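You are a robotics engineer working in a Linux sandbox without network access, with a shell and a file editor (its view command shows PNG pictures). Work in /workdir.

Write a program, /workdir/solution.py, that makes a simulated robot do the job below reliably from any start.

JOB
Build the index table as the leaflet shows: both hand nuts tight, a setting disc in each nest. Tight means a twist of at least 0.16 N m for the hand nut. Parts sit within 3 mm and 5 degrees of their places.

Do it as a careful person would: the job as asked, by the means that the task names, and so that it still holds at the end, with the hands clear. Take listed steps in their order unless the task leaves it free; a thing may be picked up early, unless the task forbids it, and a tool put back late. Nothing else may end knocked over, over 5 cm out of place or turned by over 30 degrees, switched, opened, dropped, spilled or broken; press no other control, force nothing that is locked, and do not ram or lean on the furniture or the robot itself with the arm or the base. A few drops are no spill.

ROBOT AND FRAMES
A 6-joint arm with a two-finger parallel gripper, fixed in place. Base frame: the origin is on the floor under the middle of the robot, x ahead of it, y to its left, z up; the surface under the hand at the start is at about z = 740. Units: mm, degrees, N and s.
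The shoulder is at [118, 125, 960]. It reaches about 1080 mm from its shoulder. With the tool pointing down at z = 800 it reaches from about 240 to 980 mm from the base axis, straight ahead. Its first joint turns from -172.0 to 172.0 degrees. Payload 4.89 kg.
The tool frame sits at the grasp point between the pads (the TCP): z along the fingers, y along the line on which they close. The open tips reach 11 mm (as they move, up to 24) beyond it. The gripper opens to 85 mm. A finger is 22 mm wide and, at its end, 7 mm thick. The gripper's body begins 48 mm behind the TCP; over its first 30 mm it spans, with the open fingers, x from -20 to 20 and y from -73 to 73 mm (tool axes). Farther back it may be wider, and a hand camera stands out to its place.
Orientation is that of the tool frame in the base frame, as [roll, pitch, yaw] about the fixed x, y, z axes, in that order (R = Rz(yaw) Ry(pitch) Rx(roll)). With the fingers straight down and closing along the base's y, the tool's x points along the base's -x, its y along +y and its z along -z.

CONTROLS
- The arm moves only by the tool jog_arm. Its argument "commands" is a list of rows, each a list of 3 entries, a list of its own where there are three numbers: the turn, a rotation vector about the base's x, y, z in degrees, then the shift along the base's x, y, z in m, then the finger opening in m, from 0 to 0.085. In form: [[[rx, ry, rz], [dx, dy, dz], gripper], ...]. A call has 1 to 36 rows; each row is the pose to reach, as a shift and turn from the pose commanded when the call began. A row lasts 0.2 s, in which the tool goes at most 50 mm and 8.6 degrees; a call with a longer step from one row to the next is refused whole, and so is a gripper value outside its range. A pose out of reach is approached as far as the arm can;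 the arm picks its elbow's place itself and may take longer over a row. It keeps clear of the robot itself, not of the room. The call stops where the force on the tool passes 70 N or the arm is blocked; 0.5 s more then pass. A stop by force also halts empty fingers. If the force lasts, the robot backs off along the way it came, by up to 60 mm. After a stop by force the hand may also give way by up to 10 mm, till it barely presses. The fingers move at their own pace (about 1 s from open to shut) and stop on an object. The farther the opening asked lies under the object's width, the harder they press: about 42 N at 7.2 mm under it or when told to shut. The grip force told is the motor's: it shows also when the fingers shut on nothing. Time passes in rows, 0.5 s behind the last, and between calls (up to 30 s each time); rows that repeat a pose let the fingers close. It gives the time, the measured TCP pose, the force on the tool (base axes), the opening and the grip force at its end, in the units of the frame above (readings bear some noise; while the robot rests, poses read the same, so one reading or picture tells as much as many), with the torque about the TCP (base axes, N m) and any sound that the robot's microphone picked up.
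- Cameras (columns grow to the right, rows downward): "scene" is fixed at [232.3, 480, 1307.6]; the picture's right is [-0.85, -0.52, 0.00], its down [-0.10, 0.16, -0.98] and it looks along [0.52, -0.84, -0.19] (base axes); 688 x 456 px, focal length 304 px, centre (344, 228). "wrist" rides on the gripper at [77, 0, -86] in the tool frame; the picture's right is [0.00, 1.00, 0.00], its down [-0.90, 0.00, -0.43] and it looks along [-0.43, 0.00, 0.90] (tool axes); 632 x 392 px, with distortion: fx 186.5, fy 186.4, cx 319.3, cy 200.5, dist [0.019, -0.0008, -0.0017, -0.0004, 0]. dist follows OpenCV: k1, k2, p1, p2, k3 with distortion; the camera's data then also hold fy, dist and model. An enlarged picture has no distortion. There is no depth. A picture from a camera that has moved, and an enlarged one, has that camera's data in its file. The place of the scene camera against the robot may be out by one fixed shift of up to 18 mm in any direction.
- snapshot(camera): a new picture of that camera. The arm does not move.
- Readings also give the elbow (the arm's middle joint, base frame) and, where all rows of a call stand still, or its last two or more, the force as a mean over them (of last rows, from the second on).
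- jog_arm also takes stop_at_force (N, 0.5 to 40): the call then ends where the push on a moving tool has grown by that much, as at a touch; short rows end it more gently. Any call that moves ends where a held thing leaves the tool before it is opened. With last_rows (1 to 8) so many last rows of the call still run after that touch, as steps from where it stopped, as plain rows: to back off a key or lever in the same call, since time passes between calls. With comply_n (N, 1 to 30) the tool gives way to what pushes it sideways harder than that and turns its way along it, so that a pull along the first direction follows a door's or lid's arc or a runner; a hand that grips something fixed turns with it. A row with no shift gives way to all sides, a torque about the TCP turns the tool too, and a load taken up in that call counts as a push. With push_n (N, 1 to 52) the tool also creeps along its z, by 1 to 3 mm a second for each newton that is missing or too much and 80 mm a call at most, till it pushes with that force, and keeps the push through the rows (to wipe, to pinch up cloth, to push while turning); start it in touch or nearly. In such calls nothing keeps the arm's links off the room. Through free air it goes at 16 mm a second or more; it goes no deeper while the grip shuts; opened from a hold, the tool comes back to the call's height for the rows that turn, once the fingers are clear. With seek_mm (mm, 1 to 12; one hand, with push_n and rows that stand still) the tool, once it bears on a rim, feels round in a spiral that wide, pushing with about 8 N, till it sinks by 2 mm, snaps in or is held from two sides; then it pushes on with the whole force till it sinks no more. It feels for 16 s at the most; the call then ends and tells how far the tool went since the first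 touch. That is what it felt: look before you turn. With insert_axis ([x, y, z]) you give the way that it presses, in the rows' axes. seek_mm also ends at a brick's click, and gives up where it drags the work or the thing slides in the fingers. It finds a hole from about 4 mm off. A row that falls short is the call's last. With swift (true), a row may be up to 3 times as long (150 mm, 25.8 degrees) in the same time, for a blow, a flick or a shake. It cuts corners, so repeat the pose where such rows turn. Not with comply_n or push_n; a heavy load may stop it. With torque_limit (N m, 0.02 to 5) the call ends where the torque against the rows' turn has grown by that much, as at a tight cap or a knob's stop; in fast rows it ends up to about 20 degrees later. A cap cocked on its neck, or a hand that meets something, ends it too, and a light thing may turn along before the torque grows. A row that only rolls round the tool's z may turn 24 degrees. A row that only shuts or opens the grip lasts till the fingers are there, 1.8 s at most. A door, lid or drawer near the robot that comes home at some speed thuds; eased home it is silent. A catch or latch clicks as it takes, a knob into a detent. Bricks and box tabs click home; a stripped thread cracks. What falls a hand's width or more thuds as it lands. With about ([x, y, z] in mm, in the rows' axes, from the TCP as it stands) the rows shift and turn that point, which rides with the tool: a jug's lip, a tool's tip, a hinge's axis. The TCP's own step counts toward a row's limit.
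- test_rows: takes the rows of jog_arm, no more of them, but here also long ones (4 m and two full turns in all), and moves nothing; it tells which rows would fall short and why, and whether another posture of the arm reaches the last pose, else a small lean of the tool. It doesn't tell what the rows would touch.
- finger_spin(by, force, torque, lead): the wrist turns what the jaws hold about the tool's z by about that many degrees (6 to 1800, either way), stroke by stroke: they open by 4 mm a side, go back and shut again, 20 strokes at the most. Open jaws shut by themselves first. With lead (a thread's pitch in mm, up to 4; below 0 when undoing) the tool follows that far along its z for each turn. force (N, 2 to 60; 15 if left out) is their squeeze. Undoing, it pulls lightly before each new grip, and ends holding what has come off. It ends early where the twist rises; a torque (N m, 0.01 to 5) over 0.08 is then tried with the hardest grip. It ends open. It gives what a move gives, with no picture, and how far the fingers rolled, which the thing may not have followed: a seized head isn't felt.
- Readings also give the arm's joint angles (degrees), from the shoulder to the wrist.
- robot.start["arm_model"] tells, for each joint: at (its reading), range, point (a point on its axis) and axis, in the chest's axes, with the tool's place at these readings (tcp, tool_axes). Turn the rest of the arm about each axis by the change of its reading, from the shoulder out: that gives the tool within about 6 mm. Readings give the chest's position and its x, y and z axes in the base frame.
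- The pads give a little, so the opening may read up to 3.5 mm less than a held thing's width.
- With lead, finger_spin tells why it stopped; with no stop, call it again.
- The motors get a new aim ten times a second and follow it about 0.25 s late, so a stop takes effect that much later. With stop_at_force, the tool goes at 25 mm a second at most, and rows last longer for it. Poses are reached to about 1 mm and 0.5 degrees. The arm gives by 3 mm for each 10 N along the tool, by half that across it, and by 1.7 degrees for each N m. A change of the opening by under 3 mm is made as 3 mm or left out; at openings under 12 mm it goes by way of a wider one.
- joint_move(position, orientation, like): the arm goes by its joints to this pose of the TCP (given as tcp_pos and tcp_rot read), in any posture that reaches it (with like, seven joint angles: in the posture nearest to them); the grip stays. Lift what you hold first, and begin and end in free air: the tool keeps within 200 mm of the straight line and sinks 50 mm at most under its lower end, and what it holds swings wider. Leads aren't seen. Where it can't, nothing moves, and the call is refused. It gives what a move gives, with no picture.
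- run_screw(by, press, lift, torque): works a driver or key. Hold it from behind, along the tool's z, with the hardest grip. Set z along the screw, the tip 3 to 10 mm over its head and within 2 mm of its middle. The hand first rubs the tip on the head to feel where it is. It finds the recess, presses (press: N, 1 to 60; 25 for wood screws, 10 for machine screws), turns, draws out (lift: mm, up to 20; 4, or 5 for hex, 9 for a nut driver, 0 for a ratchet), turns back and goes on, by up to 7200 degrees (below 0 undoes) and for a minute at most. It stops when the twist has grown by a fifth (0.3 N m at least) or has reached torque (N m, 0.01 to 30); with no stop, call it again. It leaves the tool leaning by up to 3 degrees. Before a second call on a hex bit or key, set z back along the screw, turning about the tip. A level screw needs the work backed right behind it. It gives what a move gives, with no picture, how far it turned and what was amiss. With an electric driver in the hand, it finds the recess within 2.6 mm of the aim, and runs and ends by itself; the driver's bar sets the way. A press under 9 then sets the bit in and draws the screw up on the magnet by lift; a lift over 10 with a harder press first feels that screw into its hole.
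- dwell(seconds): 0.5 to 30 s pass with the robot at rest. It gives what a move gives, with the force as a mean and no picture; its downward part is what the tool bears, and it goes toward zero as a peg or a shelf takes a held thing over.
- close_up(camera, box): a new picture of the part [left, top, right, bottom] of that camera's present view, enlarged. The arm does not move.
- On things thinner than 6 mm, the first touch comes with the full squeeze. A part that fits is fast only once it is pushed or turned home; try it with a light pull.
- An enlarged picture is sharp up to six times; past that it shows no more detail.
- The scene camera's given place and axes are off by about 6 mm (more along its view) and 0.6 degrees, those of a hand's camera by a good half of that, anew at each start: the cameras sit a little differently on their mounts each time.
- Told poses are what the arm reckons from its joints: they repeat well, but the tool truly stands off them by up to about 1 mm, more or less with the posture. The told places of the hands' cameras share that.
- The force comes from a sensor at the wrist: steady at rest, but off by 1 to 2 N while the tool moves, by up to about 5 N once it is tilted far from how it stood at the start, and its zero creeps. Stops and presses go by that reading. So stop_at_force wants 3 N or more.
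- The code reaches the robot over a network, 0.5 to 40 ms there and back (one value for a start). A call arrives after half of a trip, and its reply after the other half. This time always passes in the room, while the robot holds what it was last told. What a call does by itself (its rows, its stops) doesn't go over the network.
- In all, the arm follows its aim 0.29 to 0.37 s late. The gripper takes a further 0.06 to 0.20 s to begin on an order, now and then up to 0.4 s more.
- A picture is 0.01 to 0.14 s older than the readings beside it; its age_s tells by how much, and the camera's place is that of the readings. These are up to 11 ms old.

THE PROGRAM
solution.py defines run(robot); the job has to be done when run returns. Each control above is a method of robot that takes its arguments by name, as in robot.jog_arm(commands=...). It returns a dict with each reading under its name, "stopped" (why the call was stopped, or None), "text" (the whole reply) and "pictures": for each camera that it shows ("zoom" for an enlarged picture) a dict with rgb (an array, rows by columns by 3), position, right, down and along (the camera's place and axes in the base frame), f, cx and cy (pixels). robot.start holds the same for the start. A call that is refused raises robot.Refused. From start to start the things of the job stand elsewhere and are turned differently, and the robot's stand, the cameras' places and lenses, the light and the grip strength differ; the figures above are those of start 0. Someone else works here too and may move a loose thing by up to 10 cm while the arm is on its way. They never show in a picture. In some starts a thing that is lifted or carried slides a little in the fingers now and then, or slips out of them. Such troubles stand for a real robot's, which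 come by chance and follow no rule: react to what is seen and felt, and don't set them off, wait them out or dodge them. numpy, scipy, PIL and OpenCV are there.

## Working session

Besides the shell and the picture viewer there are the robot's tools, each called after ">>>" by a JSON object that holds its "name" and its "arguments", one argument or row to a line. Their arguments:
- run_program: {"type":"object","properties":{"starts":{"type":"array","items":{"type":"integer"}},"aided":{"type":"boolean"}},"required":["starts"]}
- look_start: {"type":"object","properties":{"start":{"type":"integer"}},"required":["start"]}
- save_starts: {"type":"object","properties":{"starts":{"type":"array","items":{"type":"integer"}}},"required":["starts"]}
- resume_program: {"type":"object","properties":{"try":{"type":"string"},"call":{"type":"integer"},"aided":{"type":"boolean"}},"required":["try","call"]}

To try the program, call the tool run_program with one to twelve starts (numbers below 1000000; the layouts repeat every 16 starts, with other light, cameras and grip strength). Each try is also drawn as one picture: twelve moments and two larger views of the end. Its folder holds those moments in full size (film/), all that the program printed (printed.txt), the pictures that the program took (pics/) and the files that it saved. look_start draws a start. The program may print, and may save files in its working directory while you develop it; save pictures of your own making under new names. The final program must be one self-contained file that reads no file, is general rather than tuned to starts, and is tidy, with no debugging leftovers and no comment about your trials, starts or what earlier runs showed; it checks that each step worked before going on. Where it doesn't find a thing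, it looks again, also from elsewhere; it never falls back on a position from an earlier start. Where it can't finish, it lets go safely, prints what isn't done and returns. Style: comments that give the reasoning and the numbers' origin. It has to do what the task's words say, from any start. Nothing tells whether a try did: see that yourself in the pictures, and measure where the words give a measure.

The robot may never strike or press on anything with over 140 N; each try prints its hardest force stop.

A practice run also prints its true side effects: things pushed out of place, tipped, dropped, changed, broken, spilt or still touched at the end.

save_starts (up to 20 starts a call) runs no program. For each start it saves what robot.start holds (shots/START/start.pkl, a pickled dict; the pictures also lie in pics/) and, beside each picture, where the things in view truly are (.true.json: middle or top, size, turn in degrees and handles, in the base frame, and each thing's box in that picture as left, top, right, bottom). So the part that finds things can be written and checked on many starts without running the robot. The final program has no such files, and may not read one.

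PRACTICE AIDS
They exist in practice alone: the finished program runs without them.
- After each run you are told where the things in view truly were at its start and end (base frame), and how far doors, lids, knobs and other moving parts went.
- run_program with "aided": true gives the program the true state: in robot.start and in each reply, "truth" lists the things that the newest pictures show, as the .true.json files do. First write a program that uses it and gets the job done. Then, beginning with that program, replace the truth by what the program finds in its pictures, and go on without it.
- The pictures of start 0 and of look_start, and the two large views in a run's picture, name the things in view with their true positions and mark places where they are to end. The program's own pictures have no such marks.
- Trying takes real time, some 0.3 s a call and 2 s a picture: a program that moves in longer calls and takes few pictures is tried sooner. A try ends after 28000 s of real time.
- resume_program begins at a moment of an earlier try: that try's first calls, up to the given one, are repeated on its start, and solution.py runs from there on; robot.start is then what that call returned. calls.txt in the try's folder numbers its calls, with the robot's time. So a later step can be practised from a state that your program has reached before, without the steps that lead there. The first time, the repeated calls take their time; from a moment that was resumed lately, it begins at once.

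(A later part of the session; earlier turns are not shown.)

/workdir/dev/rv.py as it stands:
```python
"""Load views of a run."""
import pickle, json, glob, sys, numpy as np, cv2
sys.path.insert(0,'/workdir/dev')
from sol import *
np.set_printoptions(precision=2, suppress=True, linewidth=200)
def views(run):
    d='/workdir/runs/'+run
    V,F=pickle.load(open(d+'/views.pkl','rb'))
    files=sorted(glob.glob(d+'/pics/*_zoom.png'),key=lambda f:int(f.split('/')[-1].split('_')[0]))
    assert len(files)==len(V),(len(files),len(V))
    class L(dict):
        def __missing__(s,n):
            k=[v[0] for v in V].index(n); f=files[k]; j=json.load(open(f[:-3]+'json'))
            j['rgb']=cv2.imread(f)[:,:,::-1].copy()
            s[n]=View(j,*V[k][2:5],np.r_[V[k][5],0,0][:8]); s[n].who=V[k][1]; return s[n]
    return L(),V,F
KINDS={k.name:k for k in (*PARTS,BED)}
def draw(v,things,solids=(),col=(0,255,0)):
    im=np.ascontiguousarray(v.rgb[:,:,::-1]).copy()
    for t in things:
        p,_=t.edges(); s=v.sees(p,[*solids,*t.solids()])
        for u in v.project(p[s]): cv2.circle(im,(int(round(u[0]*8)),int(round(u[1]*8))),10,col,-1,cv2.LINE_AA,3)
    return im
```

```bash
cd /workdir; for s in 16 19 20 22; do echo == $s; awk '/^#/{n=$1} /^>>>/{print n, $0}' runs/032_start$s/dev.txt | cut -c1-200; done; cat dev/lg.sh; cat dev/last.py
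```

```text
== 16
#106 >>> hand nut on the driver post: the hand nut isn't where it was
#215 >>> hand nut on the star post: injected drop at 106 mm
#248 >>> hand nut on the star post: the hand nut lay upside down
#436 >>> setting disc 1: injected drop at 117 mm
#450 >>> setting disc 1: the setting disc isn't where it was
#469 >>> hunt #464 at [ 502. -663.] best 0.39 up [ 501. -661.   12.    0.    0.    0.]
#477 >>> hunt #472 at [ 608. -512.] best 0.15 side [ 730. -651.    0.  121.    0.    0.]
#493 >>> hunt #488 at [ 500. -674.] best 0.39 up [ 499. -664.   16.    0.    0.    0.]
#501 >>> hunt #496 at [ 463. -605.] best 0.32 side [ 439. -530.   -3.  130.    0.    0.]
#509 >>> hunt #504 at [ 699. -512.] best 0.27 side [ 806. -592.    1.  120.    0.    0.]
#517 >>> hunt #512 at [ 675. -392.] best 0.19 side [ 589. -376.   -1.  107.    0.    0.]
#533 >>> hunt #528 at [ 497. -673.] best 0.37 up [ 499. -663.   16.    0.    0.    0.]
#541 >>> hunt #536 at [ 633. -562.] best 0.28 side [ 702. -661.    0.  121.    0.    0.]
#549 >>> hunt #544 at [ 505. -435.] best 0.21 side [ 481. -489.   -0.  135.    0.    0.]
#582 >>> hunt #577 at [ 660. -460.] best 0.53 side [ 619. -546.   16.  135.   -5.   -3.]
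#590 >>> hunt #585 at [ 497. -673.] best 0.43 up [ 501. -662.   11.    0.    0.    0.]
#592 >>> setting disc 2: the setting disc isn't where it was
#611 >>> hunt #606 at [ 619. -546.] best 0.49 up [ 607. -512.   71.    0.    0.    0.]
#619 >>> hunt #614 at [ 660. -460.] best 0.38 side [ 682. -481.   14.  143.    0.    0.]
#627 >>> hunt #622 at [ 497. -673.] best 0.37 up [ 501. -661.   13.    0.    0.    0.]
#695 >>> All steps are done.
== 19
#89 >>> toothed pulley: the part left the fingers
#141 >>> hand nut on the driver post: injected drop at 86 mm
#177 >>> hand nut on the driver post: the hand nut lay upside down
#289 >>> hand nut on the star post: injected drop at 31 mm
#308 >>> hunt #303 at [ 421. -470.] best 0.39 side [ 546. -393.   13.  181.    0.    0.]
#317 >>> hand nut on the star post: the hand nut lies out of reach
#335 >>> hunt #330 at [  366. -1001.] best 0.41 side [  315. -1086.     1.     5.     0.     0.]
#343 >>> hunt #338 at [ 422. -470.] best 0.39 side [ 545. -393.   15.  180.    0.    0.]
#352 >>> hand nut on the star post: the hand nut lies out of reach
#370 >>> hunt #365 at [  358. -1017.] best 0.44 side [  378. -1046.     1.   131.     0.     0.]
#378 >>> hunt #373 at [ 422. -470.] best 0.38 side [ 532. -405.   47.  191.    0.    0.]
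#387 >>> hand nut on the star post: the hand nut lies out of reach
#405 >>> hunt #400 at [ 385. -985.] best 0.44 side [  385. -1038.     0.   144.     0.     0.]
#413 >>> hunt #408 at [ 422. -470.] best 0.38 side [ 532. -405.   47.  191.    0.    0.]
#422 >>> hand nut on the star post: the hand nut lies out of reach
#440 >>> hunt #435 at [  330. -1042.] best 0.40 up [ 379. -992.    4.   19.    0.    0.]
#448 >>> hunt #443 at [ 422. -470.] best 0.38 side [ 532. -405.   46.  191.    0.    0.]
#464 >>> hunt #459 at [ 361. -543.] best 0.20 up [ 322. -494.   10.    9.    0.    0.]
#472 >>> hunt #467 at [ 552. -311.] best 0.34 side [ 504. -310.   21.   61.    0.    0.]
#488 >>> hunt #483 at [ 526. -484.] best 0.36 side [ 603. -620.    1.  137.    0.    0.]
#496 >>> hunt #491 at [ 352. -391.] best 0.29 up [ 468. -386.   81.   23.    0.    0.]
#504 >>> hunt #499 at [ 387. -370.] best 0.32 side [ 477. -308.   20.  231.    0.    0.]
#504 >>> Not done (no hand nut was found): hand nut on the star post, disc nest 1, disc nest 2, disc nest 3, disc nest 4, setting disc 1, setting disc 2, setting disc 3, setting disc 4
== 20
#126 >>> hand nut on the driver post: injected drop at 27 mm
#145 >>> hunt #140 at [ 471. -553.] best 0.70 flipped [ 506. -542.   40.   18.    0.    0.]
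#388 >>> The driver's pin wasn't seen to point to the stripe.
#410 >>> hand nut on the star post: injected drop at 37 mm
#430 >>> hunt #425 at [ 544. -473.] best 0.58 flipped [ 433. -531.   40.   35.    0.    0.]
#680 >>> All steps are done.
== 22
#108 >>> hand nut on the driver post: injected drop at 62 mm
#211 >>> hand nut on the star post: the hand nut lies out of reach
#229 >>> hunt #224 at [  401. -1043.] best 0.45 up [  415. -1030.     2.    15.     0.     0.]
#237 >>> hunt #232 at [ 394. -463.] best 0.63 flipped [ 398. -468.   -0.    1.    0.    0.]
#341 >>> disc nest 1: injected drop at 63 mm
#354 >>> disc nest 1: the disc nest isn't where it was
#372 >>> hunt #367 at [ 669. -430.] best 0.51 flipped [ 666. -430.    9.    0.   -5.    9.]
#380 >>> hunt #375 at [ 541. -512.] best 0.65 flipped [ 665. -431.    8.    0.  -10.   16.]
#392 >>> disc nest 1: the disc nest isn't where it was
#418 >>> disc nest 1: the disc nest isn't where it was
#560 >>> All steps are done.
#!/bin/bash
# lg.sh run from to : compact log between call numbers
awk -v a=$2 -v b=$3 '/^#/{n=substr($1,2)+0} n>=a&&n<=b' /workdir/runs/$1/dev.txt | grep -v " picture \|travel<overview" | sed -E 's/ r=\[[^]]*\]//; s/ +/ /g; s/in row ([0-9]+): the ([a-z]+).*/STOP\1 \2/; s/ l=-?0\.[0-9]//; s/ t=[0-9.]+//' | cut -c1-${4:-150}
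# last.py out run:n[:x,y,z] ... : crops of pictures round a point
from rv import *
out=[]
for a in sys.argv[1:]:
    run,n,*p=a.split(':'); L,V,F=views(run)
    ns=[v[0] for v in V]; n=ns[int(n)] if int(n)<0 else int(n); v=L[n]
    im=np.ascontiguousarray(v.rgb[:,:,::-1]); h,w=im.shape[:2]
    if p:
        x=np.array(eval(p[0]),float); u=v.project(x); r=int(max(30,55*v.scale(x)))
        im=cv2.getRectSubPix(im,(2*r,2*r),tuple(map(float,u)))
    else: im=im[:,w//2-h//2:w//2+h//2]
    im=cv2.resize(im,(310,310),interpolation=cv2.INTER_CUBIC); cv2.putText(im,'%s #%d'%(run[-2:],n),(3,14),0,0.5,(255,0,255)); out.append(im)
while len(out)%5: out.append(out[0]*0)
cv2.imwrite('/tmp/m.png',np.vstack([np.hstack(out[k:k+5]) for k in range(0,len(out),5)]))
```

View /workdir/runs/032_start16/film.png

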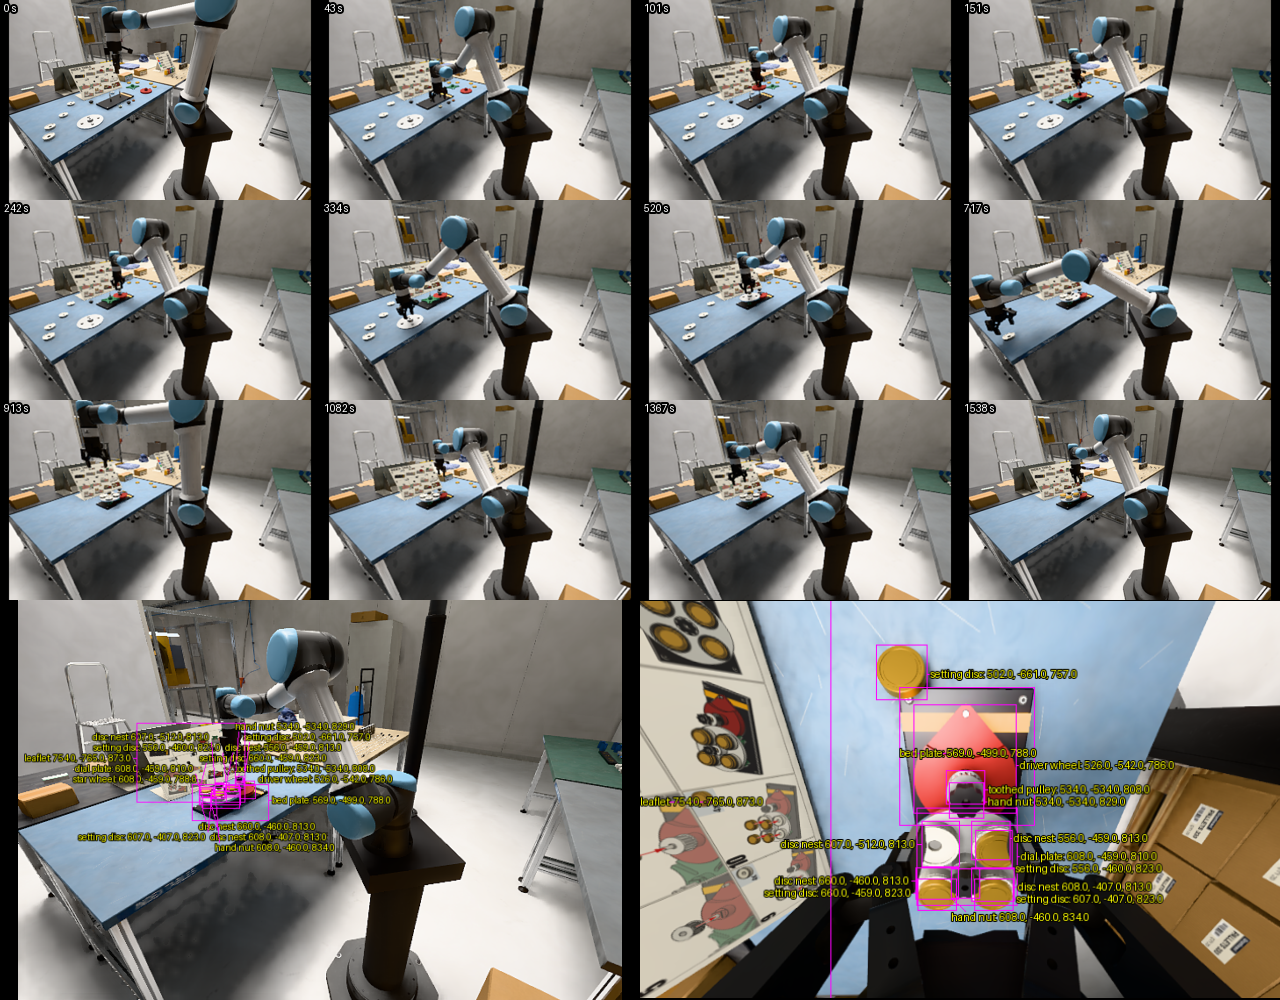

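```bash
cd /workdir && dev/lg.sh 032_start16 428 470 190; echo ...; dev/lg.sh 032_start16 549 660 190 | grep -v "travel<hunt"
```

```text
#428 set_down<put_on n=11 p=[ 391.7 -806.9 766.8] y=-44.9 l=35.1 e=[-0.1 -0.1 2.9] F=[-1.4, 0.2, -0.2] T=[-0.05, -0.21, 0.08] w=49.9 STOP11 force
#429 set_opening<release n=1 p=[ 391.7 -806.9 766.7] y=-44.8 l=35.1 e=[ 0. 0. -0.1] F=[-1.3, 0.3, -0.3] T=[-0.04, -0.17, 0.06] w=62.4 
#430 travel<pick n=25 p=[ 397.5 -812.4 808. ] y=105.0 e=[ 0.1 0.2 -0. ] F=[0.9, -1.0, -0.6] T=[0.15, 0.1, 0.0] w=85.1 
 locate sight setting disc q=0.89 x [ 397.93 -812.91 741.01 0. 0. 0. ] d [ 0.51 -0.33 0. 0. ]
#432 pick<put_on n=4 p=[ 398.5 -812.5 785.9] y=105.0 e=[ 0.6 0.4 -0.1] F=[0.3, -0.3, 0.4] T=[0.06, 0.03, 0.01] w=68.5 
#433 reach_for<pick n=5 p=[ 397.5 -812.5 767.1] y=105.0 e=[-0.4 0.4 -0.4] F=[0.5, -0.3, 0.3] T=[0.05, 0.07, 0.02] w=68.5 
 locate pick setting disc q=0.88 x [ 397.9 -813.06 741.01 0. 0. 0. ] d [-0.03 -0.15 0. 0. ]
#435 set_opening<grasp n=1 p=[ 397.5 -813. 767.5] y=104.9 e=[-0.3 -0.2 0.2] F=[0.5, 0.0, 0.4] T=[0.02, 0.05, 0.02] w=48.6 
#436 travel<carry n=15 p=[ 552.6 -591.2 879.2] y=116.1 e=[-0. -0.4 0.2] F=[0.4, -0.5, 0.0] T=[0.1, 0.02, -0.02] w=64.0 
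>>> setting disc 1: injected drop at 117 mm
#437 set_opening<let_go n=1 p=[ 552.7 -591.3 879.2] y=116.1 e=[ 0.1 -0.4 0.1] F=[0.4, -0.6, -0.1] T=[0.1, 0.03, -0.02] w=64.0 
#438 rise<let_go n=1 p=[ 552.6 -591.1 910.8] y=116.1 e=[-0. -0. -0.2] F=[0.8, -0.6, 0.3] T=[0.08, 0.1, -0.02] w=64.0 
#439 rise<overview n=1 p=[ 552.7 -591.1 911. ] y=116.1 e=[ 0.1 -0. -0. ] F=[0.8, -0.6, 0.3] T=[0.08, 0.09, -0.02] w=85.1 
 stock missing [] [('setting disc', 178.0, -769.0), ('setting disc', 204.0, -879.0), ('setting disc', 361.0, -943.0), ('setting disc', 502.0, -663.0)] strays []
#448 travel<pick n=21 p=[ 533.9 -589.3 810.6] y=104.0 e=[ 0. -0.3 0.1] F=[0.2, -0.9, 0.2] T=[0.13, 0.02, 0.05] w=84.8 
#449 travel<pick n=8 p=[ 502.4 -662.6 807.9] y=67.5 e=[-0.1 0.4 -0.1] F=[0.3, -0.7, -0.5] T=[0.09, 0.04, 0.01] w=85.1 
 locate sight setting disc q=0.30 x [ 502.41 -661.19 741.01 0. 0. 0. ] d [-0.07 1.82 0. 0. ]
>>> setting disc 1: the setting disc isn't where it was
#451 set_opening<let_go n=1 p=[ 502.5 -662.6 808. ] y=67.5 e=[0. 0.3 0. ] F=[0.4, -0.8, -0.4] T=[0.1, 0.05, 0.02] w=85.1 
#452 rise<let_go n=3 p=[ 502.6 -662.9 911. ] y=67.6 e=[ 0.1 -0.1 -0. ] F=[0.5, -0.8, -0.2] T=[0.11, 0.06, 0.0] w=85.1 
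#453 rise<overview n=1 p=[ 502.6 -663. 910.8] y=67.6 e=[ 0.1 -0.2 -0.2] F=[0.2, -0.6, -0.1] T=[0.09, 0.03, -0.01] w=85.1 
 stock missing ['setting disc'] [('setting disc', 178.0, -769.0), ('setting disc', 204.0, -879.0), ('setting disc', 361.0, -942.0)] strays [[497.0, -673.0]]
#463 travel<hunt n=19 p=[ 514.8 -655. 931.2] y=-146.0 e=[-0.1 -0.4 0.2] F=[-0.2, -0.2, 0.0] T=[0.02, -0.01, 0.02] w=85.1 
#465 travel<hunt n=18 p=[ 508.7 -677.3 931.5] y=114.0 e=[ 0.1 -0.6 0.5] F=[0.3, -0.7, 0.0] T=[0.1, 0.03, 0.02] w=85.1 
#467 travel<hunt n=18 p=[ 487.5 -666.1 931. ] y=14.0 e=[-0.4 0.5 -0. ] F=[0.0, -0.5, 0.1] T=[0.1, -0.02, 0.0] w=85.1 
>>> hunt #464 at [ 502. -663.] best 0.39 up [ 501. -661. 12. 0. 0. 0.]
#470 travel<hunt n=20 p=[ 576.4 -553.9 930.7] y=158.3 e=[ 0. 0.1 -0.3] F=[0.3, -0.5, 0.1] T=[0.09, 0.01, -0.01] w=85.1 
...
>>> hunt #544 at [ 505. -435.] best 0.21 side [ 481. -489. -0. 135. 0. 0.]
#550 travel<pick n=18 p=[ 178.9 -768.4 807.7] y=90.0 e=[-0.3 0.6 -0.3] F=[0.0, 0.1, -0.3] T=[0.01, -0.02, 0.0] w=85.1 
 locate sight setting disc q=0.84 x [ 179.76 -768.85 741.01 0. 0. 0. ] d [0.55 0.14 0. 0. ]
#552 pick<put_on n=4 p=[ 179.5 -768.9 785.8] y=90.0 e=[-0.3 -0.1 -0.2] F=[0.6, -0.6, -0.2] T=[0.08, 0.05, 0.01] w=67.8 
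#553 reach_for<pick n=5 p=[ 179.7 -769. 767.1] y=90.0 e=[-0.1 -0.2 -0.4] F=[0.3, -0.1, 0.3] T=[0.01, 0.03, 0.04] w=67.8 
 locate pick setting disc q=0.87 x [ 179.96 -768.92 741.01 0. 0. 0. ] d [ 0.2 -0.07 0. 0. ]
#555 set_opening<grasp n=1 p=[ 180.2 -768.9 767.3] y=90.0 e=[ 0.5 0. -0. ] F=[0.8, -0.3, 0.0] T=[0.03, 0.07, 0.02] w=49.6 
#556 travel<carry n=29 p=[ 608.4 -511.8 862.5] y=120.1 e=[ 0.4 -0.2 0.2] F=[0.4, 0.1, -0.1] T=[-0.02, 0.04, 0.02] w=49.6 
 fit check_work assembly q=0.79 x [ 569.24 -498.89 741.01 225.12 0. 0. ] d [ 0.02 -0.35 0. 0.01 0. 0. ]
 locate check_grip setting disc q=0.86 x [ 608.9 -512.35 836.21 29.8 -0.14 0.04] d [ 0.5 -0.47 0. 0. ]
 refine check_grip setting disc q=0.85 x [ 608.9 -512.29 836.26 29.8 -0.02 -0.11] d [-0. 0.05 0.06 0. 0.12 -0.14]
#559 thread_on<put_on n=2 p=[ 607.4 -511.5 851.5] y=120.1 e=[-0.3 -0.4 0.2] F=[0.2, -0.5, -0.2] T=[0.06, 0.0, 0.04] w=49.6 
#560 lower<thread_on n=3 p=[ 607.5 -511.7 844. ] y=120.2 e=[-0.1 -0.4 2.6] F=[0.1, -1.0, 4.5] T=[0.17, 0.06, 0.03] w=49.6 
#561 set_opening<release n=1 p=[ 607.5 -511.5 844. ] y=120.3 e=[0. 0.2 0. ] F=[0.8, -0.4, 0.9] T=[0.06, 0.09, 0.01] w=61.4 
#562 inspect<put_on n=2 p=[ 607.9 -510.9 882.2] y=120.3 e=[ 0.4 0.7 -2.5] F=[0.3, -0.3, 0.0] T=[0.04, 0.01, 0.01] w=61.4 
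#563 inspect<put_on n=3 p=[ 607.8 -510.9 882.2] y=120.3 e=[-0.1 0. 0. ] F=[0.4, -0.3, -0.4] T=[0.05, 0.03, 0.0] w=85.1 
 locate inspect setting disc q=0.89 x [ 607.97 -511.81 817.71 0.09 0. 0. ] d [-0.08 -0.1 0. 0. ]
 refine inspect setting disc q=0.93 x [ 608.03 -511.92 817.33 0.09 0.17 0.18] d [ 0.06 -0.12 -0.38 0. 0.17 0.18]
#565 rise<overview n=1 p=[ 607.5 -511.1 911. ] y=120.3 e=[-0.4 -0.2 -0. ] F=[0.2, -0.6, 0.0] T=[0.07, 0.02, 0.01] w=85.1 
 stock missing ['setting disc'] [('setting disc', 204.0, -878.0), ('setting disc', 361.0, -943.0)] strays [[497.0, -673.0]]
>>> hunt #577 at [ 660. -460.] best 0.53 side [ 619. -546. 16. 135. -5. -3.]
>>> hunt #585 at [ 497. -673.] best 0.43 up [ 501. -662. 11. 0. 0. 0.]
#591 travel<stand_up n=21 p=[ 618.6 -546.4 862.1] y=135.3 e=[-0.2 -0.4 0.2] F=[0.0, -1.0, 0.3] T=[0.13, -0.02, 0.01] w=85.1 
 locate sight setting disc q=0.00 x [ 633.42 -534.94 757.31 120.34 -4.52 -3.09] d [ 14.65 11.1 0. -15. ]
>>> setting disc 2: the setting disc isn't where it was
#593 set_opening<let_go n=1 p=[ 618.6 -546.4 862.1] y=135.3 e=[-0.1 -0.2 0.1] F=[0.1, -0.8, 0.2] T=[0.11, -0.01, 0.02] w=85.1 
#594 rise<let_go n=2 p=[ 618.9 -546.1 911.3] y=135.2 e=[0.2 0.1 0.3] F=[0.5, -0.2, 0.6] T=[0.04, 0.04, 0.01] w=85.1 
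 stock missing ['setting disc'] [('setting disc', 204.0, -878.0), ('setting disc', 360.0, -943.0)] strays [[497.0, -673.0]]
>>> hunt #606 at [ 619. -546.] best 0.49 up [ 607. -512. 71. 0. 0. 0.]
>>> hunt #614 at [ 660. -460.] best 0.38 side [ 682. -481. 14. 143. 0. 0.]
>>> hunt #622 at [ 497. -673.] best 0.37 up [ 501. -661. 13. 0. 0. 0.]
#628 travel<pick n=20 p=[ 607.2 -512. 878.3] y=135.0 e=[ 0.1 0.4 -0.2] F=[0.2, 0.0, 0.2] T=[0.02, 0.01, 0.01] w=85.1 
 locate sight setting disc q=0.41 x [ 603.72 -510.12 811.53 0. 0. 0. ] d [-3.34 2.31 0. 0. ]
#630 pick<put_on n=4 p=[ 603.7 -510.1 856.3] y=135.0 e=[-0. 0. -0.2] F=[0.2, -0.4, 0.7] T=[0.07, 0.0, 0.02] w=68.5 
#631 reach_for<pick n=5 p=[ 603.8 -510.2 837.9] y=135.0 e=[ 0.1 -0.1 -0.1] F=[0.3, 0.0, 0.2] T=[0.03, 0.03, 0.01] w=68.5 
 locate pick setting disc q=0.60 x [ 604.33 -507.28 811.53 0. 0. 0. ] d [0.6 2.84 0. 0. ]
#633 set_opening<grasp n=1 p=[ 604.5 -510.1 841.3] y=135.0 e=[0.8 0. 3.3] F=[2.2, 0.0, 5.4] T=[0.08, -0.04, -0.03] w=49.9 
#634 travel<carry n=12 p=[ 735.7 -529.5 811.4] y=120.0 e=[-0.4 -0.2 -3.4] F=[0.3, -0.2, 0.2] T=[0.02, 0.01, -0.01] w=49.9 
#635 set_down<put_on n=10 p=[ 735.7 -529.5 767.6] y=120.0 e=[-0.4 -0.2 -0.2] F=[0.7, -0.3, 0.0] T=[0.08, 0.09, 0.03] w=49.9 
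#636 set_opening<release n=1 p=[ 735.7 -529.5 767.7] y=120.0 e=[-0.2 -0.1 -0. ] F=[0.7, -0.4, 0.8] T=[0.09, 0.07, 0.03] w=61.4 
#637 travel<pick n=5 p=[ 734.7 -527.5 808.2] y=112.6 e=[0.1 0.2 0.2] F=[0.4, 0.1, 0.4] T=[-0.02, 0.05, 0.0] w=85.1 
 locate sight setting disc q=0.85 x [ 737.26 -531.86 741.01 -14.9 0. 0. ] d [ 2.64 -4.12 0. 0. ]
#639 pick<put_on n=4 p=[ 737. -531.2 786.4] y=112.6 e=[-0.3 0.7 0.4] F=[0.5, -0.4, 0.6] T=[0.06, 0.02, 0.03] w=68.5 
#640 reach_for<pick n=5 p=[ 736.8 -531.3 767.5] y=112.6 e=[-0.5 0.6 0. ] F=[0.7, -0.3, 0.5] T=[0.05, 0.07, 0.01] w=68.5 
 locate pick setting disc q=0.89 x [ 737.29 -532.23 741.01 -14.9 0. 0. ] d [ 0.03 -0.37 0. 0. ]
#642 set_opening<grasp n=1 p=[ 736.8 -531.3 767.7] y=112.5 e=[-0.3 0.4 0.2] F=[0.7, -0.3, 0.9] T=[0.07, 0.09, 0.0] w=49.6 
#643 travel<carry n=12 p=[ 659.1 -460.1 862.6] y=172.2 e=[ 0.1 -0.5 -0.1] F=[0.0, -0.3, 0.5] T=[0.07, -0.01, 0.01] w=49.6 
 fit check_work assembly q=0.50 x [ 569.48 -498.66 741.01 224.8 0. 0. ] d [ 0.24 0.01 0. -0.3 0. 0. ]
 locate check_grip setting disc q=0.72 x [ 659.62 -460.07 835.9 45. -0.14 0.42] d [-0.32 0.24 0. 0. ]
 refine check_grip setting disc q=0.74 x [ 659.57 -460.08 835.82 45. -0.17 0.78] d [-0.04 -0.01 -0.08 0. -0.02 0.36]
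#646 thread_on<put_on n=2 p=[ 659.3 -459.7 851.5] y=172.2 e=[-0.2 0.1 -0.2] F=[0.6, 0.0, 0.2] T=[0.0, 0.06, 0.02] w=49.6 
#647 lower<thread_on n=3 p=[ 660. -460.2 844.3] y=172.2 e=[ 0.6 -0.5 2.3] F=[0.3, 0.6, 4.7] T=[0.1, 0.12, 0.01] w=49.6 
#648 set_opening<release n=1 p=[ 659.8 -460. 842.2] y=172.2 e=[-0.2 0.2 -2.1] F=[0.3, -0.4, 1.1] T=[0.06, -0.01, 0.01] w=61.4 
#649 inspect<put_on n=2 p=[ 659.7 -459.7 882.8] y=172.2 e=[-0.2 0.4 -1.9] F=[0.6, -0.1, 0.1] T=[0.03, 0.06, -0.02] w=61.4 
#650 inspect<put_on n=3 p=[ 659.7 -459.6 882.9] y=172.2 e=[-0.1 0.4 -1.1] F=[0.7, 0.2, 0.1] T=[-0.02, 0.06, -0.01] w=85.1 
 locate inspect setting disc q=0.91 x [ 660.48 -460.26 817.71 -0.07 0. 0. ] d [ 0.28 -0.4 0. 0. ]
 refine inspect setting disc q=0.87 x [ 660.44 -460.26 817.52 -0.07 0.09 0.59] d [-0.05 0. -0.19 0. 0.09 0.59]
#652 travel<pick n=22 p=[ 446.2 -735.6 807.8] y=24.4 l=12.6 e=[-0.5 0.2 -0.2] F=[0.7, 0.2, 0.3] T=[-0.01, 0.09, 0.03] w=85.1 
#653 travel<pick n=15 p=[ 359.6 -940.5 807.8] y=-60.0 l=20.0 e=[ 0.4 -0. -0.2] F=[-0.2, 0.4, 0.3] T=[-0.04, -0.04, 0.0] w=85.1 
 locate sight setting disc q=0.97 x [ 360.46 -942.19 741.01 0. 0. 0. ] d [0.07 0.4 0. 0. ]
#655 pick<put_on n=4 p=[ 359.3 -940.5 785.3] y=-60.0 l=20.0 e=[ 0.1 -0.4 -0.2] F=[-0.1, 0.1, 0.2] T=[0.02, -0.04, 0.02] w=68.5 
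#656 reach_for<pick n=5 p=[ 359.7 -939.1 766.5] y=-60.0 l=20.0 e=[ 0.5 1. -0.5] F=[-1.0, 0.0, 0.4] T=[0.03, -0.14, 0.05] w=68.5 
 locate pick setting disc q=0.96 x [ 360.63 -942.09 741.01 0. 0. 0. ] d [0.17 0.1 0. 0. ]
#658 set_opening<grasp n=1 p=[ 359.6 -939.6 767. ] y=-60.0 l=20.0 e=[0.2 0.1 0.2] F=[-0.4, 0.1, 0.2] T=[0.02, -0.12, 0.04] w=49.9 
#659 travel<carry n=10 p=[ 328.1 -835.1 810.8] y=-59.9 l=20.1 e=[-0.6 0.1 -0.2] F=[0.3, 0.0, -0.7] T=[0.04, 0.02, -0.01] w=49.9 
#660 set_down<put_on n=11 p=[ 328.2 -835.8 766.9] y=-59.9 l=20.1 e=[-0.5 -0.6 2.9] F=[-0.4, 0.1, 0.5] T=[-0.06, -0.09, 0.01] w=49.9 STOP11 force
```

```bash
cd /workdir && dev/lg.sh 032_start20 145 200 170 | grep -v "travel<hunt" | head -90; echo ...; dev/lg.sh 032_start20 335 390 170
```

```text
>>> hunt #140 at [ 471. -553.] best 0.70 flipped [ 506. -542. 40. 18. 0. 0.]
#146 travel<stand_up n=7 p=[ 505.4 -541.7 856. ] y=18.5 e=[-0.2 -0.2 0.2] F=[-0.1, -0.3, 0.4] T=[0.04, -0.01, 0.0] w=85.2 
 locate sight hand nut q=0.70 x [ 504.57 -541.96 779.82 19.15 0. 0. ] d [-1.02 -0.43 0. 0.69]
 locate sight hand nut q=0.40 x [ 504.44 -541.88 779.82 39.57 0. 0. ] d [-1.15 -0.35 0. 21.11]
#148 travel<turn_over n=10 p=[ 511.1 -536.2 854.8] y=41.7 l=-38.0 e=[0.1 0.1 0.4] F=[-0.1, -0.3, -0.4] T=[0.02, 0.06, -0.07] w=48.0 
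#149 reach_for<turn_over n=11 p=[ 510.6 -537. 809.5] y=41.7 l=-38.0 e=[-0.4 -0.7 0.1] F=[0.7, 0.2, -0.5] T=[-0.04, 0.16, -0.07] w=48.0 
#150 set_opening<grasp n=1 p=[ 510.9 -535.4 809.3] y=41.6 l=-37.9 e=[ 0.1 1.1 -0.1] F=[1.8, 1.9, 0.2] T=[0.07, 0.09, -0.16] w=32.0 
#151 turn_over<stand_up n=3 p=[ 510.6 -536.7 853.8] y=41.7 l=-38.0 e=[-0.4 -0.4 -0.6] F=[-0.1, 0.9, -0.5] T=[-0.1, 0.04, 0.0] w=32.0 
#152 travel<carry n=17 p=[ 287.1 -468.6 808.3] y=56.7 l=54.0 e=[0.2 0.1 0.4] F=[0.1, -0.8, -0.3] T=[0.07, 0.0, 0.09] w=32.0 
#153 set_down<turn_over n=11 p=[ 287.1 -468.8 763.6] y=56.7 l=54.0 e=[ 0.2 -0.1 2.7] F=[-0.5, -1.7, 1.4] T=[0.06, -0.02, 0.09] w=32.0 STOP11 force
#154 set_opening<release n=1 p=[ 287.1 -468.8 763.6] y=56.6 l=54.1 e=[0. 0. 0.] F=[-0.9, -1.7, 0.7] T=[0.06, -0.02, 0.08] w=43.9 
#155 turn_over<stand_up n=5 p=[ 286.8 -469. 809. ] y=56.6 l=54.1 e=[-0.3 -0.2 0.4] F=[-0.7, -0.8, -0.4] T=[0.08, -0.1, 0.0] w=43.9 
#156 travel<stand_up n=12 p=[ 297.7 -451.9 827.5] y=56.6 e=[-0.1 0.7 0.6] F=[0.1, 0.2, 0.3] T=[-0.03, 0.01, -0.02] w=85.2 
 locate sight hand nut q=0.80 x [ 299.25 -455.21 740.25 57. 0. 0. ] d [ 1.44 -2.58 0. 0.36]
#158 travel<turn_over n=9 p=[ 308.3 -441.1 813.4] y=57.0 l=-38.0 e=[ 0.1 0.3 -0.6] F=[0.2, -0.6, 0.3] T=[0.1, 0.05, -0.1] w=48.4 
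#159 reach_for<turn_over n=10 p=[ 308.3 -441.1 769.5] y=57.0 l=-38.0 e=[0.1 0.3 0.5] F=[1.1, 0.5, 0.2] T=[-0.03, 0.16, -0.09] w=48.4 
#160 set_opening<grasp n=1 p=[ 308.3 -441.1 769.2] y=56.9 l=-38.0 e=[0.1 0.2 0. ] F=[1.0, 0.6, 0.8] T=[0.0, 0.16, -0.11] w=31.6 
#161 turn_over<stand_up n=3 p=[ 307.3 -441.4 813.9] y=57.0 l=-38.0 e=[-0.9 0. -0.1] F=[-0.1, -0.4, -0.3] T=[0.09, 0.04, -0.08] w=31.6 
#162 travel<carry n=17 p=[ 282.7 -474. 810.6] y=57.1 l=54.0 e=[ 0. -0.2 -0.1] F=[-0.6, -1.4, 0.1] T=[0.06, -0.02, 0.07] w=31.6 
#163 set_down<turn_over n=11 p=[ 282.6 -474.1 767.3] y=57.1 l=54.0 e=[-0.1 -0.3 3.6] F=[-0.2, -1.7, 1.0] T=[0.06, 0.0, 0.12] w=31.6 STOP11 force
#164 set_opening<release n=1 p=[ 282.6 -474.1 767.3] y=57.1 l=54.0 e=[0. 0. 0.] F=[-0.3, -1.5, 0.5] T=[0.08, -0.01, 0.13] w=43.6 
#165 turn_over<stand_up n=5 p=[ 282.6 -474.1 812.7] y=57.1 l=54.0 e=[0. 0. 0.4] F=[-0.2, -1.1, 0.2] T=[0.06, -0.01, 0.06] w=43.6 
#166 travel<pick n=12 p=[ 290.2 -462.7 816.7] y=79.6 e=[0.3 0.1 0.4] F=[0.0, -0.8, -0.1] T=[0.11, -0.01, 0.01] w=85.2 
 locate sight hand nut q=0.94 x [ 289.78 -462.66 740.25 89.91 0. 0. ] d [-0.15 0.15 0. 32.79]
 locate sight hand nut q=0.31 x [ 289.75 -462.68 740.25 91.42 0. 0. ] d [-0.18 0.12 0. 34.3 ]
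#168 pick<put_on n=4 p=[ 290.2 -462.6 796.4] y=67.4 e=[ 0.4 0.1 -0.1] F=[-0.1, -0.5, 0.3] T=[0.07, -0.02, 0.01] w=50.1 
#169 reach_for<pick n=6 p=[ 289.6 -463. 772.2] y=67.4 e=[-0.2 -0.3 -0.3] F=[0.0, -0.1, 0.3] T=[0.01, 0.0, 0.01] w=50.1 
 locate pick hand nut q=0.95 x [ 289.84 -462.65 740.25 89.89 0. 0. ] d [ 0.06 0.01 0. -0.02]
#171 set_opening<grasp n=1 p=[ 289.6 -463. 772.2] y=67.4 e=[-0.1 -0.2 -0.2] F=[0.2, 0.2, 0.9] T=[0.0, 0.03, 0.02] w=32.4 
#172 travel<carry n=15 p=[ 470.5 -552.7 878.3] y=115.7 e=[-0.2 0.3 0.1] F=[-0.2, 0.0, -1.0] T=[-0.01, -0.01, 0.0] w=32.4 
 fit check_work assembly q=0.82 x [ 503.81 -515. 740.25 228.12 0. 0. ] d [-0.01 0.32 0. -0.12 0. 0. ]
 locate check_grip hand nut q=0.93 x [ 470.2 -552.36 846.35 138.39 -0.09 -0.27] d [-0.27 0.02 0. 0.2 ]
 refine check_grip hand nut q=0.91 x [ 470.09 -551.81 847.02 138.52 0.15 -0.51] d [-0.1 0.55 0.67 0.13 0.24 -0.24]
#175 thread_on<put_on n=2 p=[ 470.7 -552.6 867.3] y=115.7 e=[-0. 0.4 0.1] F=[-0.7, -0.5, 0.3] T=[0.07, -0.09, 0.02] w=32.4 
#176 lower<thread_on n=5 p=[ 470.6 -552.9 858.8] y=115.6 e=[-0.1 -0.1 10.7] F=[0.3, -0.3, 1.7] T=[-0.06, 0.02, 0.02] w=32.0 STOP5 force
#177 tighten<put_on n=6 p=[ 470.3 -552.5 858.3] y=-19.4 e=[-0.3 0.4 -0.5] F=[-0.4, 1.1, 5.3] T=[0.06, 0.02, 0.11] w=32.0 
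#178 set_opening<tighten n=1 p=[ 470.6 -552.9 857. ] y=-19.4 e=[0. 0. 0.3] F=[0.0, -0.5, 0.3] T=[0.07, 0.01, 0.03] w=44.9 
#179 tighten<put_on n=6 p=[ 470.6 -552.6 857. ] y=115.6 e=[0. 0.3 0.2] F=[0.1, 0.0, 0.6] T=[0.0, 0.0, 0.02] w=44.9 
#180 tighten<put_on n=6 p=[ 470.8 -552.7 857.2] y=-109.5 e=[0.2 0.1 0.3] F=[0.1, -0.6, 0.1] T=[0.09, 0.02, 0.0] w=44.9 
#181 tighten<put_on n=1 p=[ 471. -552.9 858.1] y=-109.4 e=[ 0.4 0. -0.2] F=[0.0, -0.5, -0.1] T=[0.08, 0.01, 0.01] w=44.9 
#182 set_opening<tighten n=1 p=[ 470.7 -552.8 858.2] y=-109.4 e=[-0. 0.1 -0. ] F=[-1.0, -0.1, 0.2] T=[0.11, 0.11, -0.01] w=32.0 
#183 tighten<put_on n=6 p=[ 470.6 -552.9 858.1] y=115.6 e=[-0.1 -0. -0.1] F=[-1.0, -0.6, 0.6] T=[0.08, -0.08, -0.07] w=32.0 STOP2 torque
#184 pull_tight<tighten n=3 p=[ 470.6 -552.9 858.1] y=-122.8 e=[0. 0. 0.] F=[-0.2, -0.6, -0.1] T=[0.07, -0.01, 0.07] w=32.0 
#185 pull_tight<tighten n=3 p=[ 470.6 -552.9 858.1] y=-125.3 e=[0. 0. 0.] F=[0.0, 0.6, -0.3] T=[-0.09, 0.03, 0.06] w=32.0 
#186 pull_tight<tighten n=3 p=[ 470.6 -552.9 858.1] y=-128.0 e=[0. 0. 0.] F=[-0.2, 0.3, -0.3] T=[-0.03, 0.0, 0.06] w=32.0 
#187 pull_tight<tighten n=3 p=[ 470.6 -552.9 858.1] y=-130.8 e=[0. 0. 0.] F=[-0.2, -0.8, -0.2] T=[0.11, -0.02, 0.08] w=32.0 
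#188 pull_tight<tighten n=3 p=[ 470.6 -552.8 858.1] y=-133.7 e=[0. 0.1 0. ] F=[-0.4, -0.5, -0.2] T=[0.03, -0.05, 0.06] w=32.0 
#189 pull_tight<tighten n=3 p=[ 470.6 -552.8 858.1] y=-136.6 e=[0. 0.1 0. ] F=[-0.2, -0.8, 0.0] T=[0.1, -0.04, 0.07] w=32.0 
#190 pull_tight<tighten n=3 p=[ 470.6 -552.8 858.1] y=-139.5 e=[0. 0. 0.] F=[-0.1, -0.6, -0.2] T=[0.08, 0.0, 0.08] w=32.0 
#191 pull_tight<tighten n=3 p=[ 470.5 -552.8 858.1] y=-142.5 e=[-0.1 0. 0. ] F=[-0.4, -0.2, 0.3] T=[-0.02, 0.02, 0.05] w=32.0 
#192 pull_tight<tighten n=3 p=[ 470.5 -552.8 858.1] y=-145.6 e=[-0.1 0. 0. ] F=[-0.2, -0.3, 0.0] T=[0.03, 0.0, 0.12] w=32.0 
#193 pull_tight<tighten n=3 p=[ 470.5 -552.8 858.1] y=-148.4 e=[-0. 0. 0.] F=[0.0, -0.4, 0.0] T=[0.04, 0.01, 0.07] w=32.0 
#194 pull_tight<tighten n=3 p=[ 470.5 -552.8 858. ] y=-151.4 e=[-0. 0. -0.1] F=[0.1, -0.1, -0.4] T=[0.04, 0.05, 0.07] w=32.0 
#195 pull_tight<tighten n=3 p=[ 470.5 -552.8 858. ] y=-154.3 e=[-0. 0. -0.1] F=[-0.1, -0.4, 0.0] T=[0.04, 0.02, 0.06] w=32.0 
#196 pull_tight<tighten n=3 p=[ 470.6 -552.8 858. ] y=-157.3 e=[ 0.1 0. -0. ] F=[0.2, 0.3, 0.0] T=[-0.07, 0.05, 0.08] w=32.0 
#197 pull_tight<tighten n=3 p=[ 470.6 -552.8 858. ] y=-160.2 e=[ 0.1 0. -0. ] F=[-0.5, -0.6, 0.5] T=[0.06, -0.04, 0.1] w=31.6 
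#198 pull_tight<tighten n=3 p=[ 470.6 -552.8 858. ] y=-163.2 e=[ 0. 0. -0.] F=[0.2, -0.2, 0.0] T=[-0.01, 0.05, 0.09] w=31.6 
#199 pull_tight<tighten n=3 p=[ 470.6 -552.8 858. ] y=-166.2 e=[ 0. 0. -0.] F=[-0.2, -0.2, -0.1] T=[0.01, -0.03, 0.13] w=31.6 
#200 pull_tight<tighten n=3 p=[ 470.6 -552.8 858. ] y=-169.3 e=[ 0. 0. -0.] F=[0.0, -0.4, -0.3] T=[0.03, 0.01, 0.1] w=31.6 
...
#335 set_opening<tighten n=1 p=[ 470.5 -552.7 853. ] y=-104.7 e=[-0.2 0.2 0.3] F=[-1.2, 0.2, -0.5] T=[0.03, 0.1, -0.01] w=32.4 
#336 tighten<put_on n=12 p=[ 470.5 -552.7 852.5] y=120.3 e=[-0.1 0.1 -0.3] F=[-1.5, 0.9, 4.3] T=[0.1, -0.03, 0.04] w=32.4 
#337 tighten<put_on n=12 p=[ 470.2 -552.8 852. ] y=-14.7 e=[-0.4 0. 0.8] F=[-0.6, 0.5, 3.9] T=[0.1, 0.02, 0.04] w=32.4 
#338 set_opening<tighten n=1 p=[ 470.2 -552.7 852. ] y=-14.8 e=[-0.4 0.1 1.2] F=[0.0, -0.6, -0.3] T=[0.07, -0.01, 0.01] w=45.2 
#339 tighten<put_on n=6 p=[ 470.7 -552.6 850.1] y=120.2 e=[ 0.2 0.2 -1.1] F=[-0.4, -0.2, 0.2] T=[0.01, -0.05, 0.0] w=45.2 
#340 tighten<put_on n=6 p=[ 470.7 -552.5 849.8] y=-104.7 e=[ 0.2 0.2 -1. ] F=[-0.2, -0.2, 0.0] T=[0.02, -0.02, 0.02] w=45.2 
#341 tighten<put_on n=1 p=[ 470.9 -553.4 851.9] y=-104.7 e=[ 0.3 -0.5 -0.1] F=[-0.3, 0.4, 0.0] T=[-0.07, -0.03, 0.0] w=45.2 
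#342 set_opening<tighten n=1 p=[ 470.2 -553.4 852. ] y=-104.6 e=[-0.5 -0.3 0. ] F=[-2.5, 0.6, -0.6] T=[0.02, 0.07, -0.01] w=32.4 
#343 tighten<put_on n=12 p=[ 470. -552.3 851.5] y=120.4 e=[-0.5 0.9 -0.5] F=[-3.3, 4.0, 4.6] T=[0.06, -0.03, 0.04] w=32.4 
#344 tighten<put_on n=12 p=[ 470.8 -552.9 851.2] y=-14.6 e=[0.3 0.3 1.1] F=[-1.0, 1.4, 3.7] T=[-0.02, 0.02, 0.04] w=32.4 
#345 set_opening<tighten n=1 p=[ 470.9 -552.7 849. ] y=-14.5 e=[ 0.4 0.5 -1.1] F=[-0.3, -0.2, 0.1] T=[0.01, -0.04, 0.01] w=45.2 
#346 tighten<put_on n=6 p=[ 470.4 -552.8 849. ] y=120.3 e=[-0.3 0.2 -0.7] F=[-0.5, -0.4, 0.0] T=[0.05, -0.05, 0.0] w=45.2 
#347 tighten<put_on n=6 p=[ 470.5 -552.8 848.9] y=-104.7 e=[-0.1 0.1 -0.6] F=[-0.1, -0.6, -0.1] T=[0.07, 0.0, 0.01] w=45.2 
#348 tighten<put_on n=1 p=[ 470.5 -552.9 851.1] y=-104.7 e=[-0.1 0. -0.1] F=[-0.4, 0.5, -0.1] T=[-0.08, -0.06, -0.02] w=45.2 
#349 set_opening<tighten n=1 p=[ 470.3 -552.8 851.2] y=-104.8 e=[-0.3 0.1 0. ] F=[-1.2, 0.7, -0.5] T=[-0.09, 0.04, -0.01] w=32.4 
#350 tighten<put_on n=12 p=[ 470.2 -552.6 850.7] y=120.2 e=[-0.3 0.3 -0.5] F=[-2.6, 3.8, 4.2] T=[0.07, 0.03, 0.03] w=32.4 
#351 tighten<put_on n=12 p=[ 470.3 -552.6 850.7] y=-14.8 e=[-0.2 0.3 1.3] F=[-0.2, 0.9, -0.3] T=[-0.1, 0.03, -0.19] w=32.4 STOP4 torque
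#352 pull_tight<tighten n=3 p=[ 470.3 -552.6 850.7] y=101.6 e=[0. 0. 0.] F=[-0.2, 0.1, 0.0] T=[-0.05, 0.0, 0.22] w=32.4 
#353 pull_tight<tighten n=3 p=[ 470.3 -552.6 850.7] y=100.7 e=[0. 0. 0.] F=[0.1, 0.4, -0.7] T=[-0.07, 0.05, 0.22] w=32.4 
#354 set_opening<release n=1 p=[ 470.3 -552.5 850.7] y=101.2 e=[0. 0.1 0. ] F=[0.1, 0.3, -0.8] T=[-0.04, 0.01, 0.0] w=44.5 
#355 inspect<put_on n=2 p=[ 470.5 -552.8 894.5] y=101.3 e=[ 0.2 -0.2 -0.3] F=[0.1, 0.3, 0.5] T=[-0.05, 0.03, -0.02] w=44.5 
#356 inspect<put_on n=3 p=[ 470.5 -552.8 894.6] y=101.4 e=[ 0.1 -0.2 -0.1] F=[0.3, 0.3, 0.0] T=[-0.05, 0.06, -0.01] w=84.8 
 locate inspect hand nut q=0.92 x [ 470.11 -553.11 818.75 240.08 0. 0. ] d [-0.37 -0.63 0. 11.88]
 refine inspect hand nut q=0.92 x [ 470.06 -552.81 819.33 240.09 -0.02 -0.02] d [-0.06 0.31 0.58 0.02 -0.02 -0.02]
#358 travel<true_driver n=19 p=[ 470.5 -552.3 886.3] y=-146.8 e=[ 0. 0.2 -0.3] F=[-0.5, -0.1, -0.1] T=[0.0, -0.06, 0.0] w=56.0 
 locate driver_error driver wheel q=0.29 x [ 468.74 -553.2 767.25 1227.76 0. 0. ] d [ -1.75 -0.72 0. 279.36]
 fit driver_error driver wheel q=0.75 x [ 469.44 -552.68 768.34 1228.86 -0.37 0.34] d [ 0.7 0.53 1.08 1.1 -0.37 0.34]
#360 reach_for<true_driver n=14 p=[ 470.9 -552.7 827. ] y=-146.8 e=[ 0.4 -0.2 0.4] F=[0.2, 0.1, -0.2] T=[-0.03, 0.04, 0.02] w=55.6 
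#361 set_opening<grasp n=1 p=[ 470.9 -552.6 827.1] y=-146.8 e=[ 0.3 -0. 0.3] F=[0.2, -0.4, 0.2] T=[0.02, 0.02, 0.02] w=39.6 
 locate driver_error driver wheel q=0.37 x [ 468.67 -553.72 767.25 1587.41 0. 0. ] d [ -1.82 -1.23 0. 358.55]
 fit driver_error driver wheel q=0.43 x [ 468.69 -553.34 767.6 1587.53 0.03 -0.17] d [ 0.03 0.38 0.35 0.12 0.03 -0.17]
#363 aim_driver<true_driver n=22 p=[ 470.7 -552.3 827.1] y=-86.7 e=[-0. 0.3 0.2] F=[-0.2, 0.0, -0.1] T=[0.03, 0.0, -0.01] w=39.6 
 locate driver_error driver wheel q=0.26 x [ 469.58 -554.44 767.25 1644.6 0. 0. ] d [-0.91 -1.96 0. 57.07]
 fit driver_error driver wheel q=0.67 x [ 470.13 -553.66 767.78 1645.83 -0.29 0.02] d [ 0.56 0.78 0.53 1.23 -0.29 0.02]
#365 aim_driver<true_driver n=9 p=[ 470.7 -552.2 827.3] y=-64.5 e=[-0. 0.3 0.3] F=[-5.3, -1.6, 0.2] T=[0.08, -0.08, -0.03] w=39.6 
 locate driver_error driver wheel q=0.32 x [ 470.08 -553.82 767.25 1663.15 0. 0. ] d [-0.41 -1.33 0. 17.33]
 fit driver_error driver wheel q=0.62 x [ 470.55 -553.35 767.88 1663.89 -0.18 -0.17] d [ 0.48 0.46 0.62 0.73 -0.18 -0.17]
#367 aim_driver<true_driver n=3 p=[ 470.7 -552.2 827.3] y=-64.8 e=[0. 0. 0.] F=[-10.1, -3.0, 2.0] T=[0.08, 0.02, -0.01] w=39.6 
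 locate driver_error driver wheel q=0.55 x [ 470.53 -553.61 767.25 1662.59 0. 0. ] d [ 0.04 -1.13 0. -1.29]
 fit driver_error driver wheel q=0.71 x [ 470.72 -553.28 767.27 1662.77 0.01 -0.29] d [ 0.2 0.33 0.02 0.17 0.01 -0.29]
#369 aim_driver<true_driver n=3 p=[ 470.9 -552.1 827.3] y=-63.7 e=[0.2 0.1 0. ] F=[-15.2, -4.1, 2.3] T=[0.04, 0.02, -0.04] w=39.6 
 locate driver_error driver wheel q=0.45 x [ 470.39 -553.46 767.25 1662.81 0. 0. ] d [-0.09 -0.98 0. 0.04]
 fit driver_error driver wheel q=0.69 x [ 470.57 -553.21 768.04 1663.3 -0.17 -0.06] d [ 0.17 0.24 0.79 0.49 -0.17 -0.06]
#371 aim_driver<true_driver n=3 p=[ 471.4 -552.1 827.4] y=-63.9 e=[0.5 0. 0.1] F=[-19.0, -5.8, 1.5] T=[-0.09, 0.19, -0.02] w=39.6 
 locate driver_error driver wheel q=0.55 x [ 470.86 -553.12 767.25 1663.28 0. 0. ] d [ 0.37 -0.64 0. -0.02]
 fit driver_error driver wheel q=0.67 x [ 471.14 -553.1 768.06 1663.46 0.03 -0.09] d [ 0.28 0.02 0.8 0.18 0.03 -0.09]
#373 aim_driver<true_driver n=3 p=[ 473.4 -551.9 827.5] y=-64.0 e=[2. 0.2 0.1] F=[-19.3, -7.6, 3.0] T=[0.01, 0.21, -0.03] w=39.6 
 locate driver_error driver wheel q=0.37 x [ 472.74 -553.11 767.25 1663.57 0. 0. ] d [ 2.25 -0.63 0. 0.11]
 fit driver_error driver wheel q=0.69 x [ 473.34 -552.85 767.61 1663.73 -0.12 -0.28] d [ 0.6 0.26 0.36 0.16 -0.12 -0.28]
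#375 aim_driver<true_driver n=3 p=[ 475.6 -551.1 827.6] y=-63.9 e=[2.2 0.8 0.1] F=[-17.5, -8.9, 2.2] T=[-0.13, 0.3, 0.0] w=39.6 
#376 set_opening<true_driver n=1 p=[ 481.3 -547.1 826.5] y=-68.4 e=[ 5.7 4. -1.1] F=[-5.4, -2.6, 0.5] T=[0.07, 0.13, -0.01] w=53.2 
#377 travel<true_driver n=16 p=[ 472.1 -551.7 896.6] y=-146.8 e=[ 1.6 0.8 -0. ] F=[-0.2, 0.3, -0.1] T=[-0.05, -0.03, -0.01] w=56.4 
 locate driver_error driver wheel q=0.10 x [ 469.74 -553.66 767.25 1782.85 0. 0. ] d [ -0.75 -1.18 0. 119.12]
 fit driver_error driver wheel q=0.11 x [ 469.62 -553.66 767.29 1782.26 0.03 0.05] d [-0.12 0.01 0.03 -0.59 0.03 0.05]
#379 set_opening<true_driver n=1 p=[ 471. -552. 896.6] y=-146.7 e=[-0.1 0.2 -0. ] F=[0.1, -0.2, 0.2] T=[0.04, 0.04, -0.02] w=52.4 
#380 travel<true_driver n=5 p=[ 471. -552. 906.8] y=-146.8 e=[0.5 0.5 0.2] F=[0.0, -0.4, -0.2] T=[0.05, 0.01, -0.02] w=56.4 
 locate driver_error driver wheel q=0.14 x [ 470.18 -553.08 767.25 1789.9 0. 0. ] d [ -0.31 -0.6 0. 126.16]
 fit driver_error driver wheel q=0.13 x [ 470.42 -553.08 767.06 1789.8 -0.01 0.14] d [ 0.24 -0. -0.19 -0.09 -0.01 0.14]
#382 set_opening<true_driver n=1 p=[ 471. -552. 906.8] y=-146.7 e=[0.3 0.3 0.1] F=[-0.2, 0.0, -0.5] T=[-0.01, -0.03, -0.01] w=52.4 
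#383 travel<true_driver n=5 p=[ 471. -553.3 916.5] y=-146.8 e=[ 0.5 -0.8 -0.1] F=[0.0, -0.1, -0.3] T=[0.01, 0.01, -0.01] w=56.4 
 locate driver_error driver wheel q=0.12 x [ 470.45 -553.38 767.25 1790.71 0. 0. ] d [ -0.04 -0.9 0. 126.98]
 fit driver_error driver wheel q=0.14 x [ 470.29 -553.69 767.38 1790.97 -0.04 -0.07] d [-0.15 -0.32 0.13 0.27 -0.04 -0.07]
#385 set_opening<true_driver n=1 p=[ 471. -553.3 916.5] y=-146.8 e=[ 0.3 -0.5 -0.1] F=[0.1, -0.1, -0.2] T=[0.01, 0.02, -0.02] w=52.4 
#386 travel<true_driver n=5 p=[ 470.5 -552.3 926.9] y=-146.8 e=[0. 0.2 0.3] F=[0.4, -0.7, -0.1] T=[0.08, 0.07, -0.02] w=56.4 
 locate driver_error driver wheel q=0.15 x [ 469.55 -553.23 767.25 1789.39 0. 0. ] d [ -0.94 -0.75 0. 125.66]
 fit driver_error driver wheel q=0.16 x [ 469.52 -553.13 767.32 1789.37 -0. -0.01] d [-0.03 0.1 0.06 -0.01 -0. -0.01]
#388 set_opening<true_driver n=1 p=[ 470.5 -552.3 926.8] y=-146.8 e=[0. 0.1 0.1] F=[0.3, -0.9, -0.4] T=[0.13, 0.04, -0.02] w=52.4 
>>> The driver's pin wasn't seen to point to the stripe.
#389 travel<pick n=23 p=[ 602.8 -207.4 821.3] y=137.0 e=[ 0.5 -0.2 0. ] F=[-0.2, -0.5, -0.4] T=[0.07, -0.03, 0.0] w=85.2 
 locate sight dial plate q=0.58 x [ 602.91 -206.5 740.25 42.84 0. 0. ] d [0.62 0.68 0. 3.37]
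```

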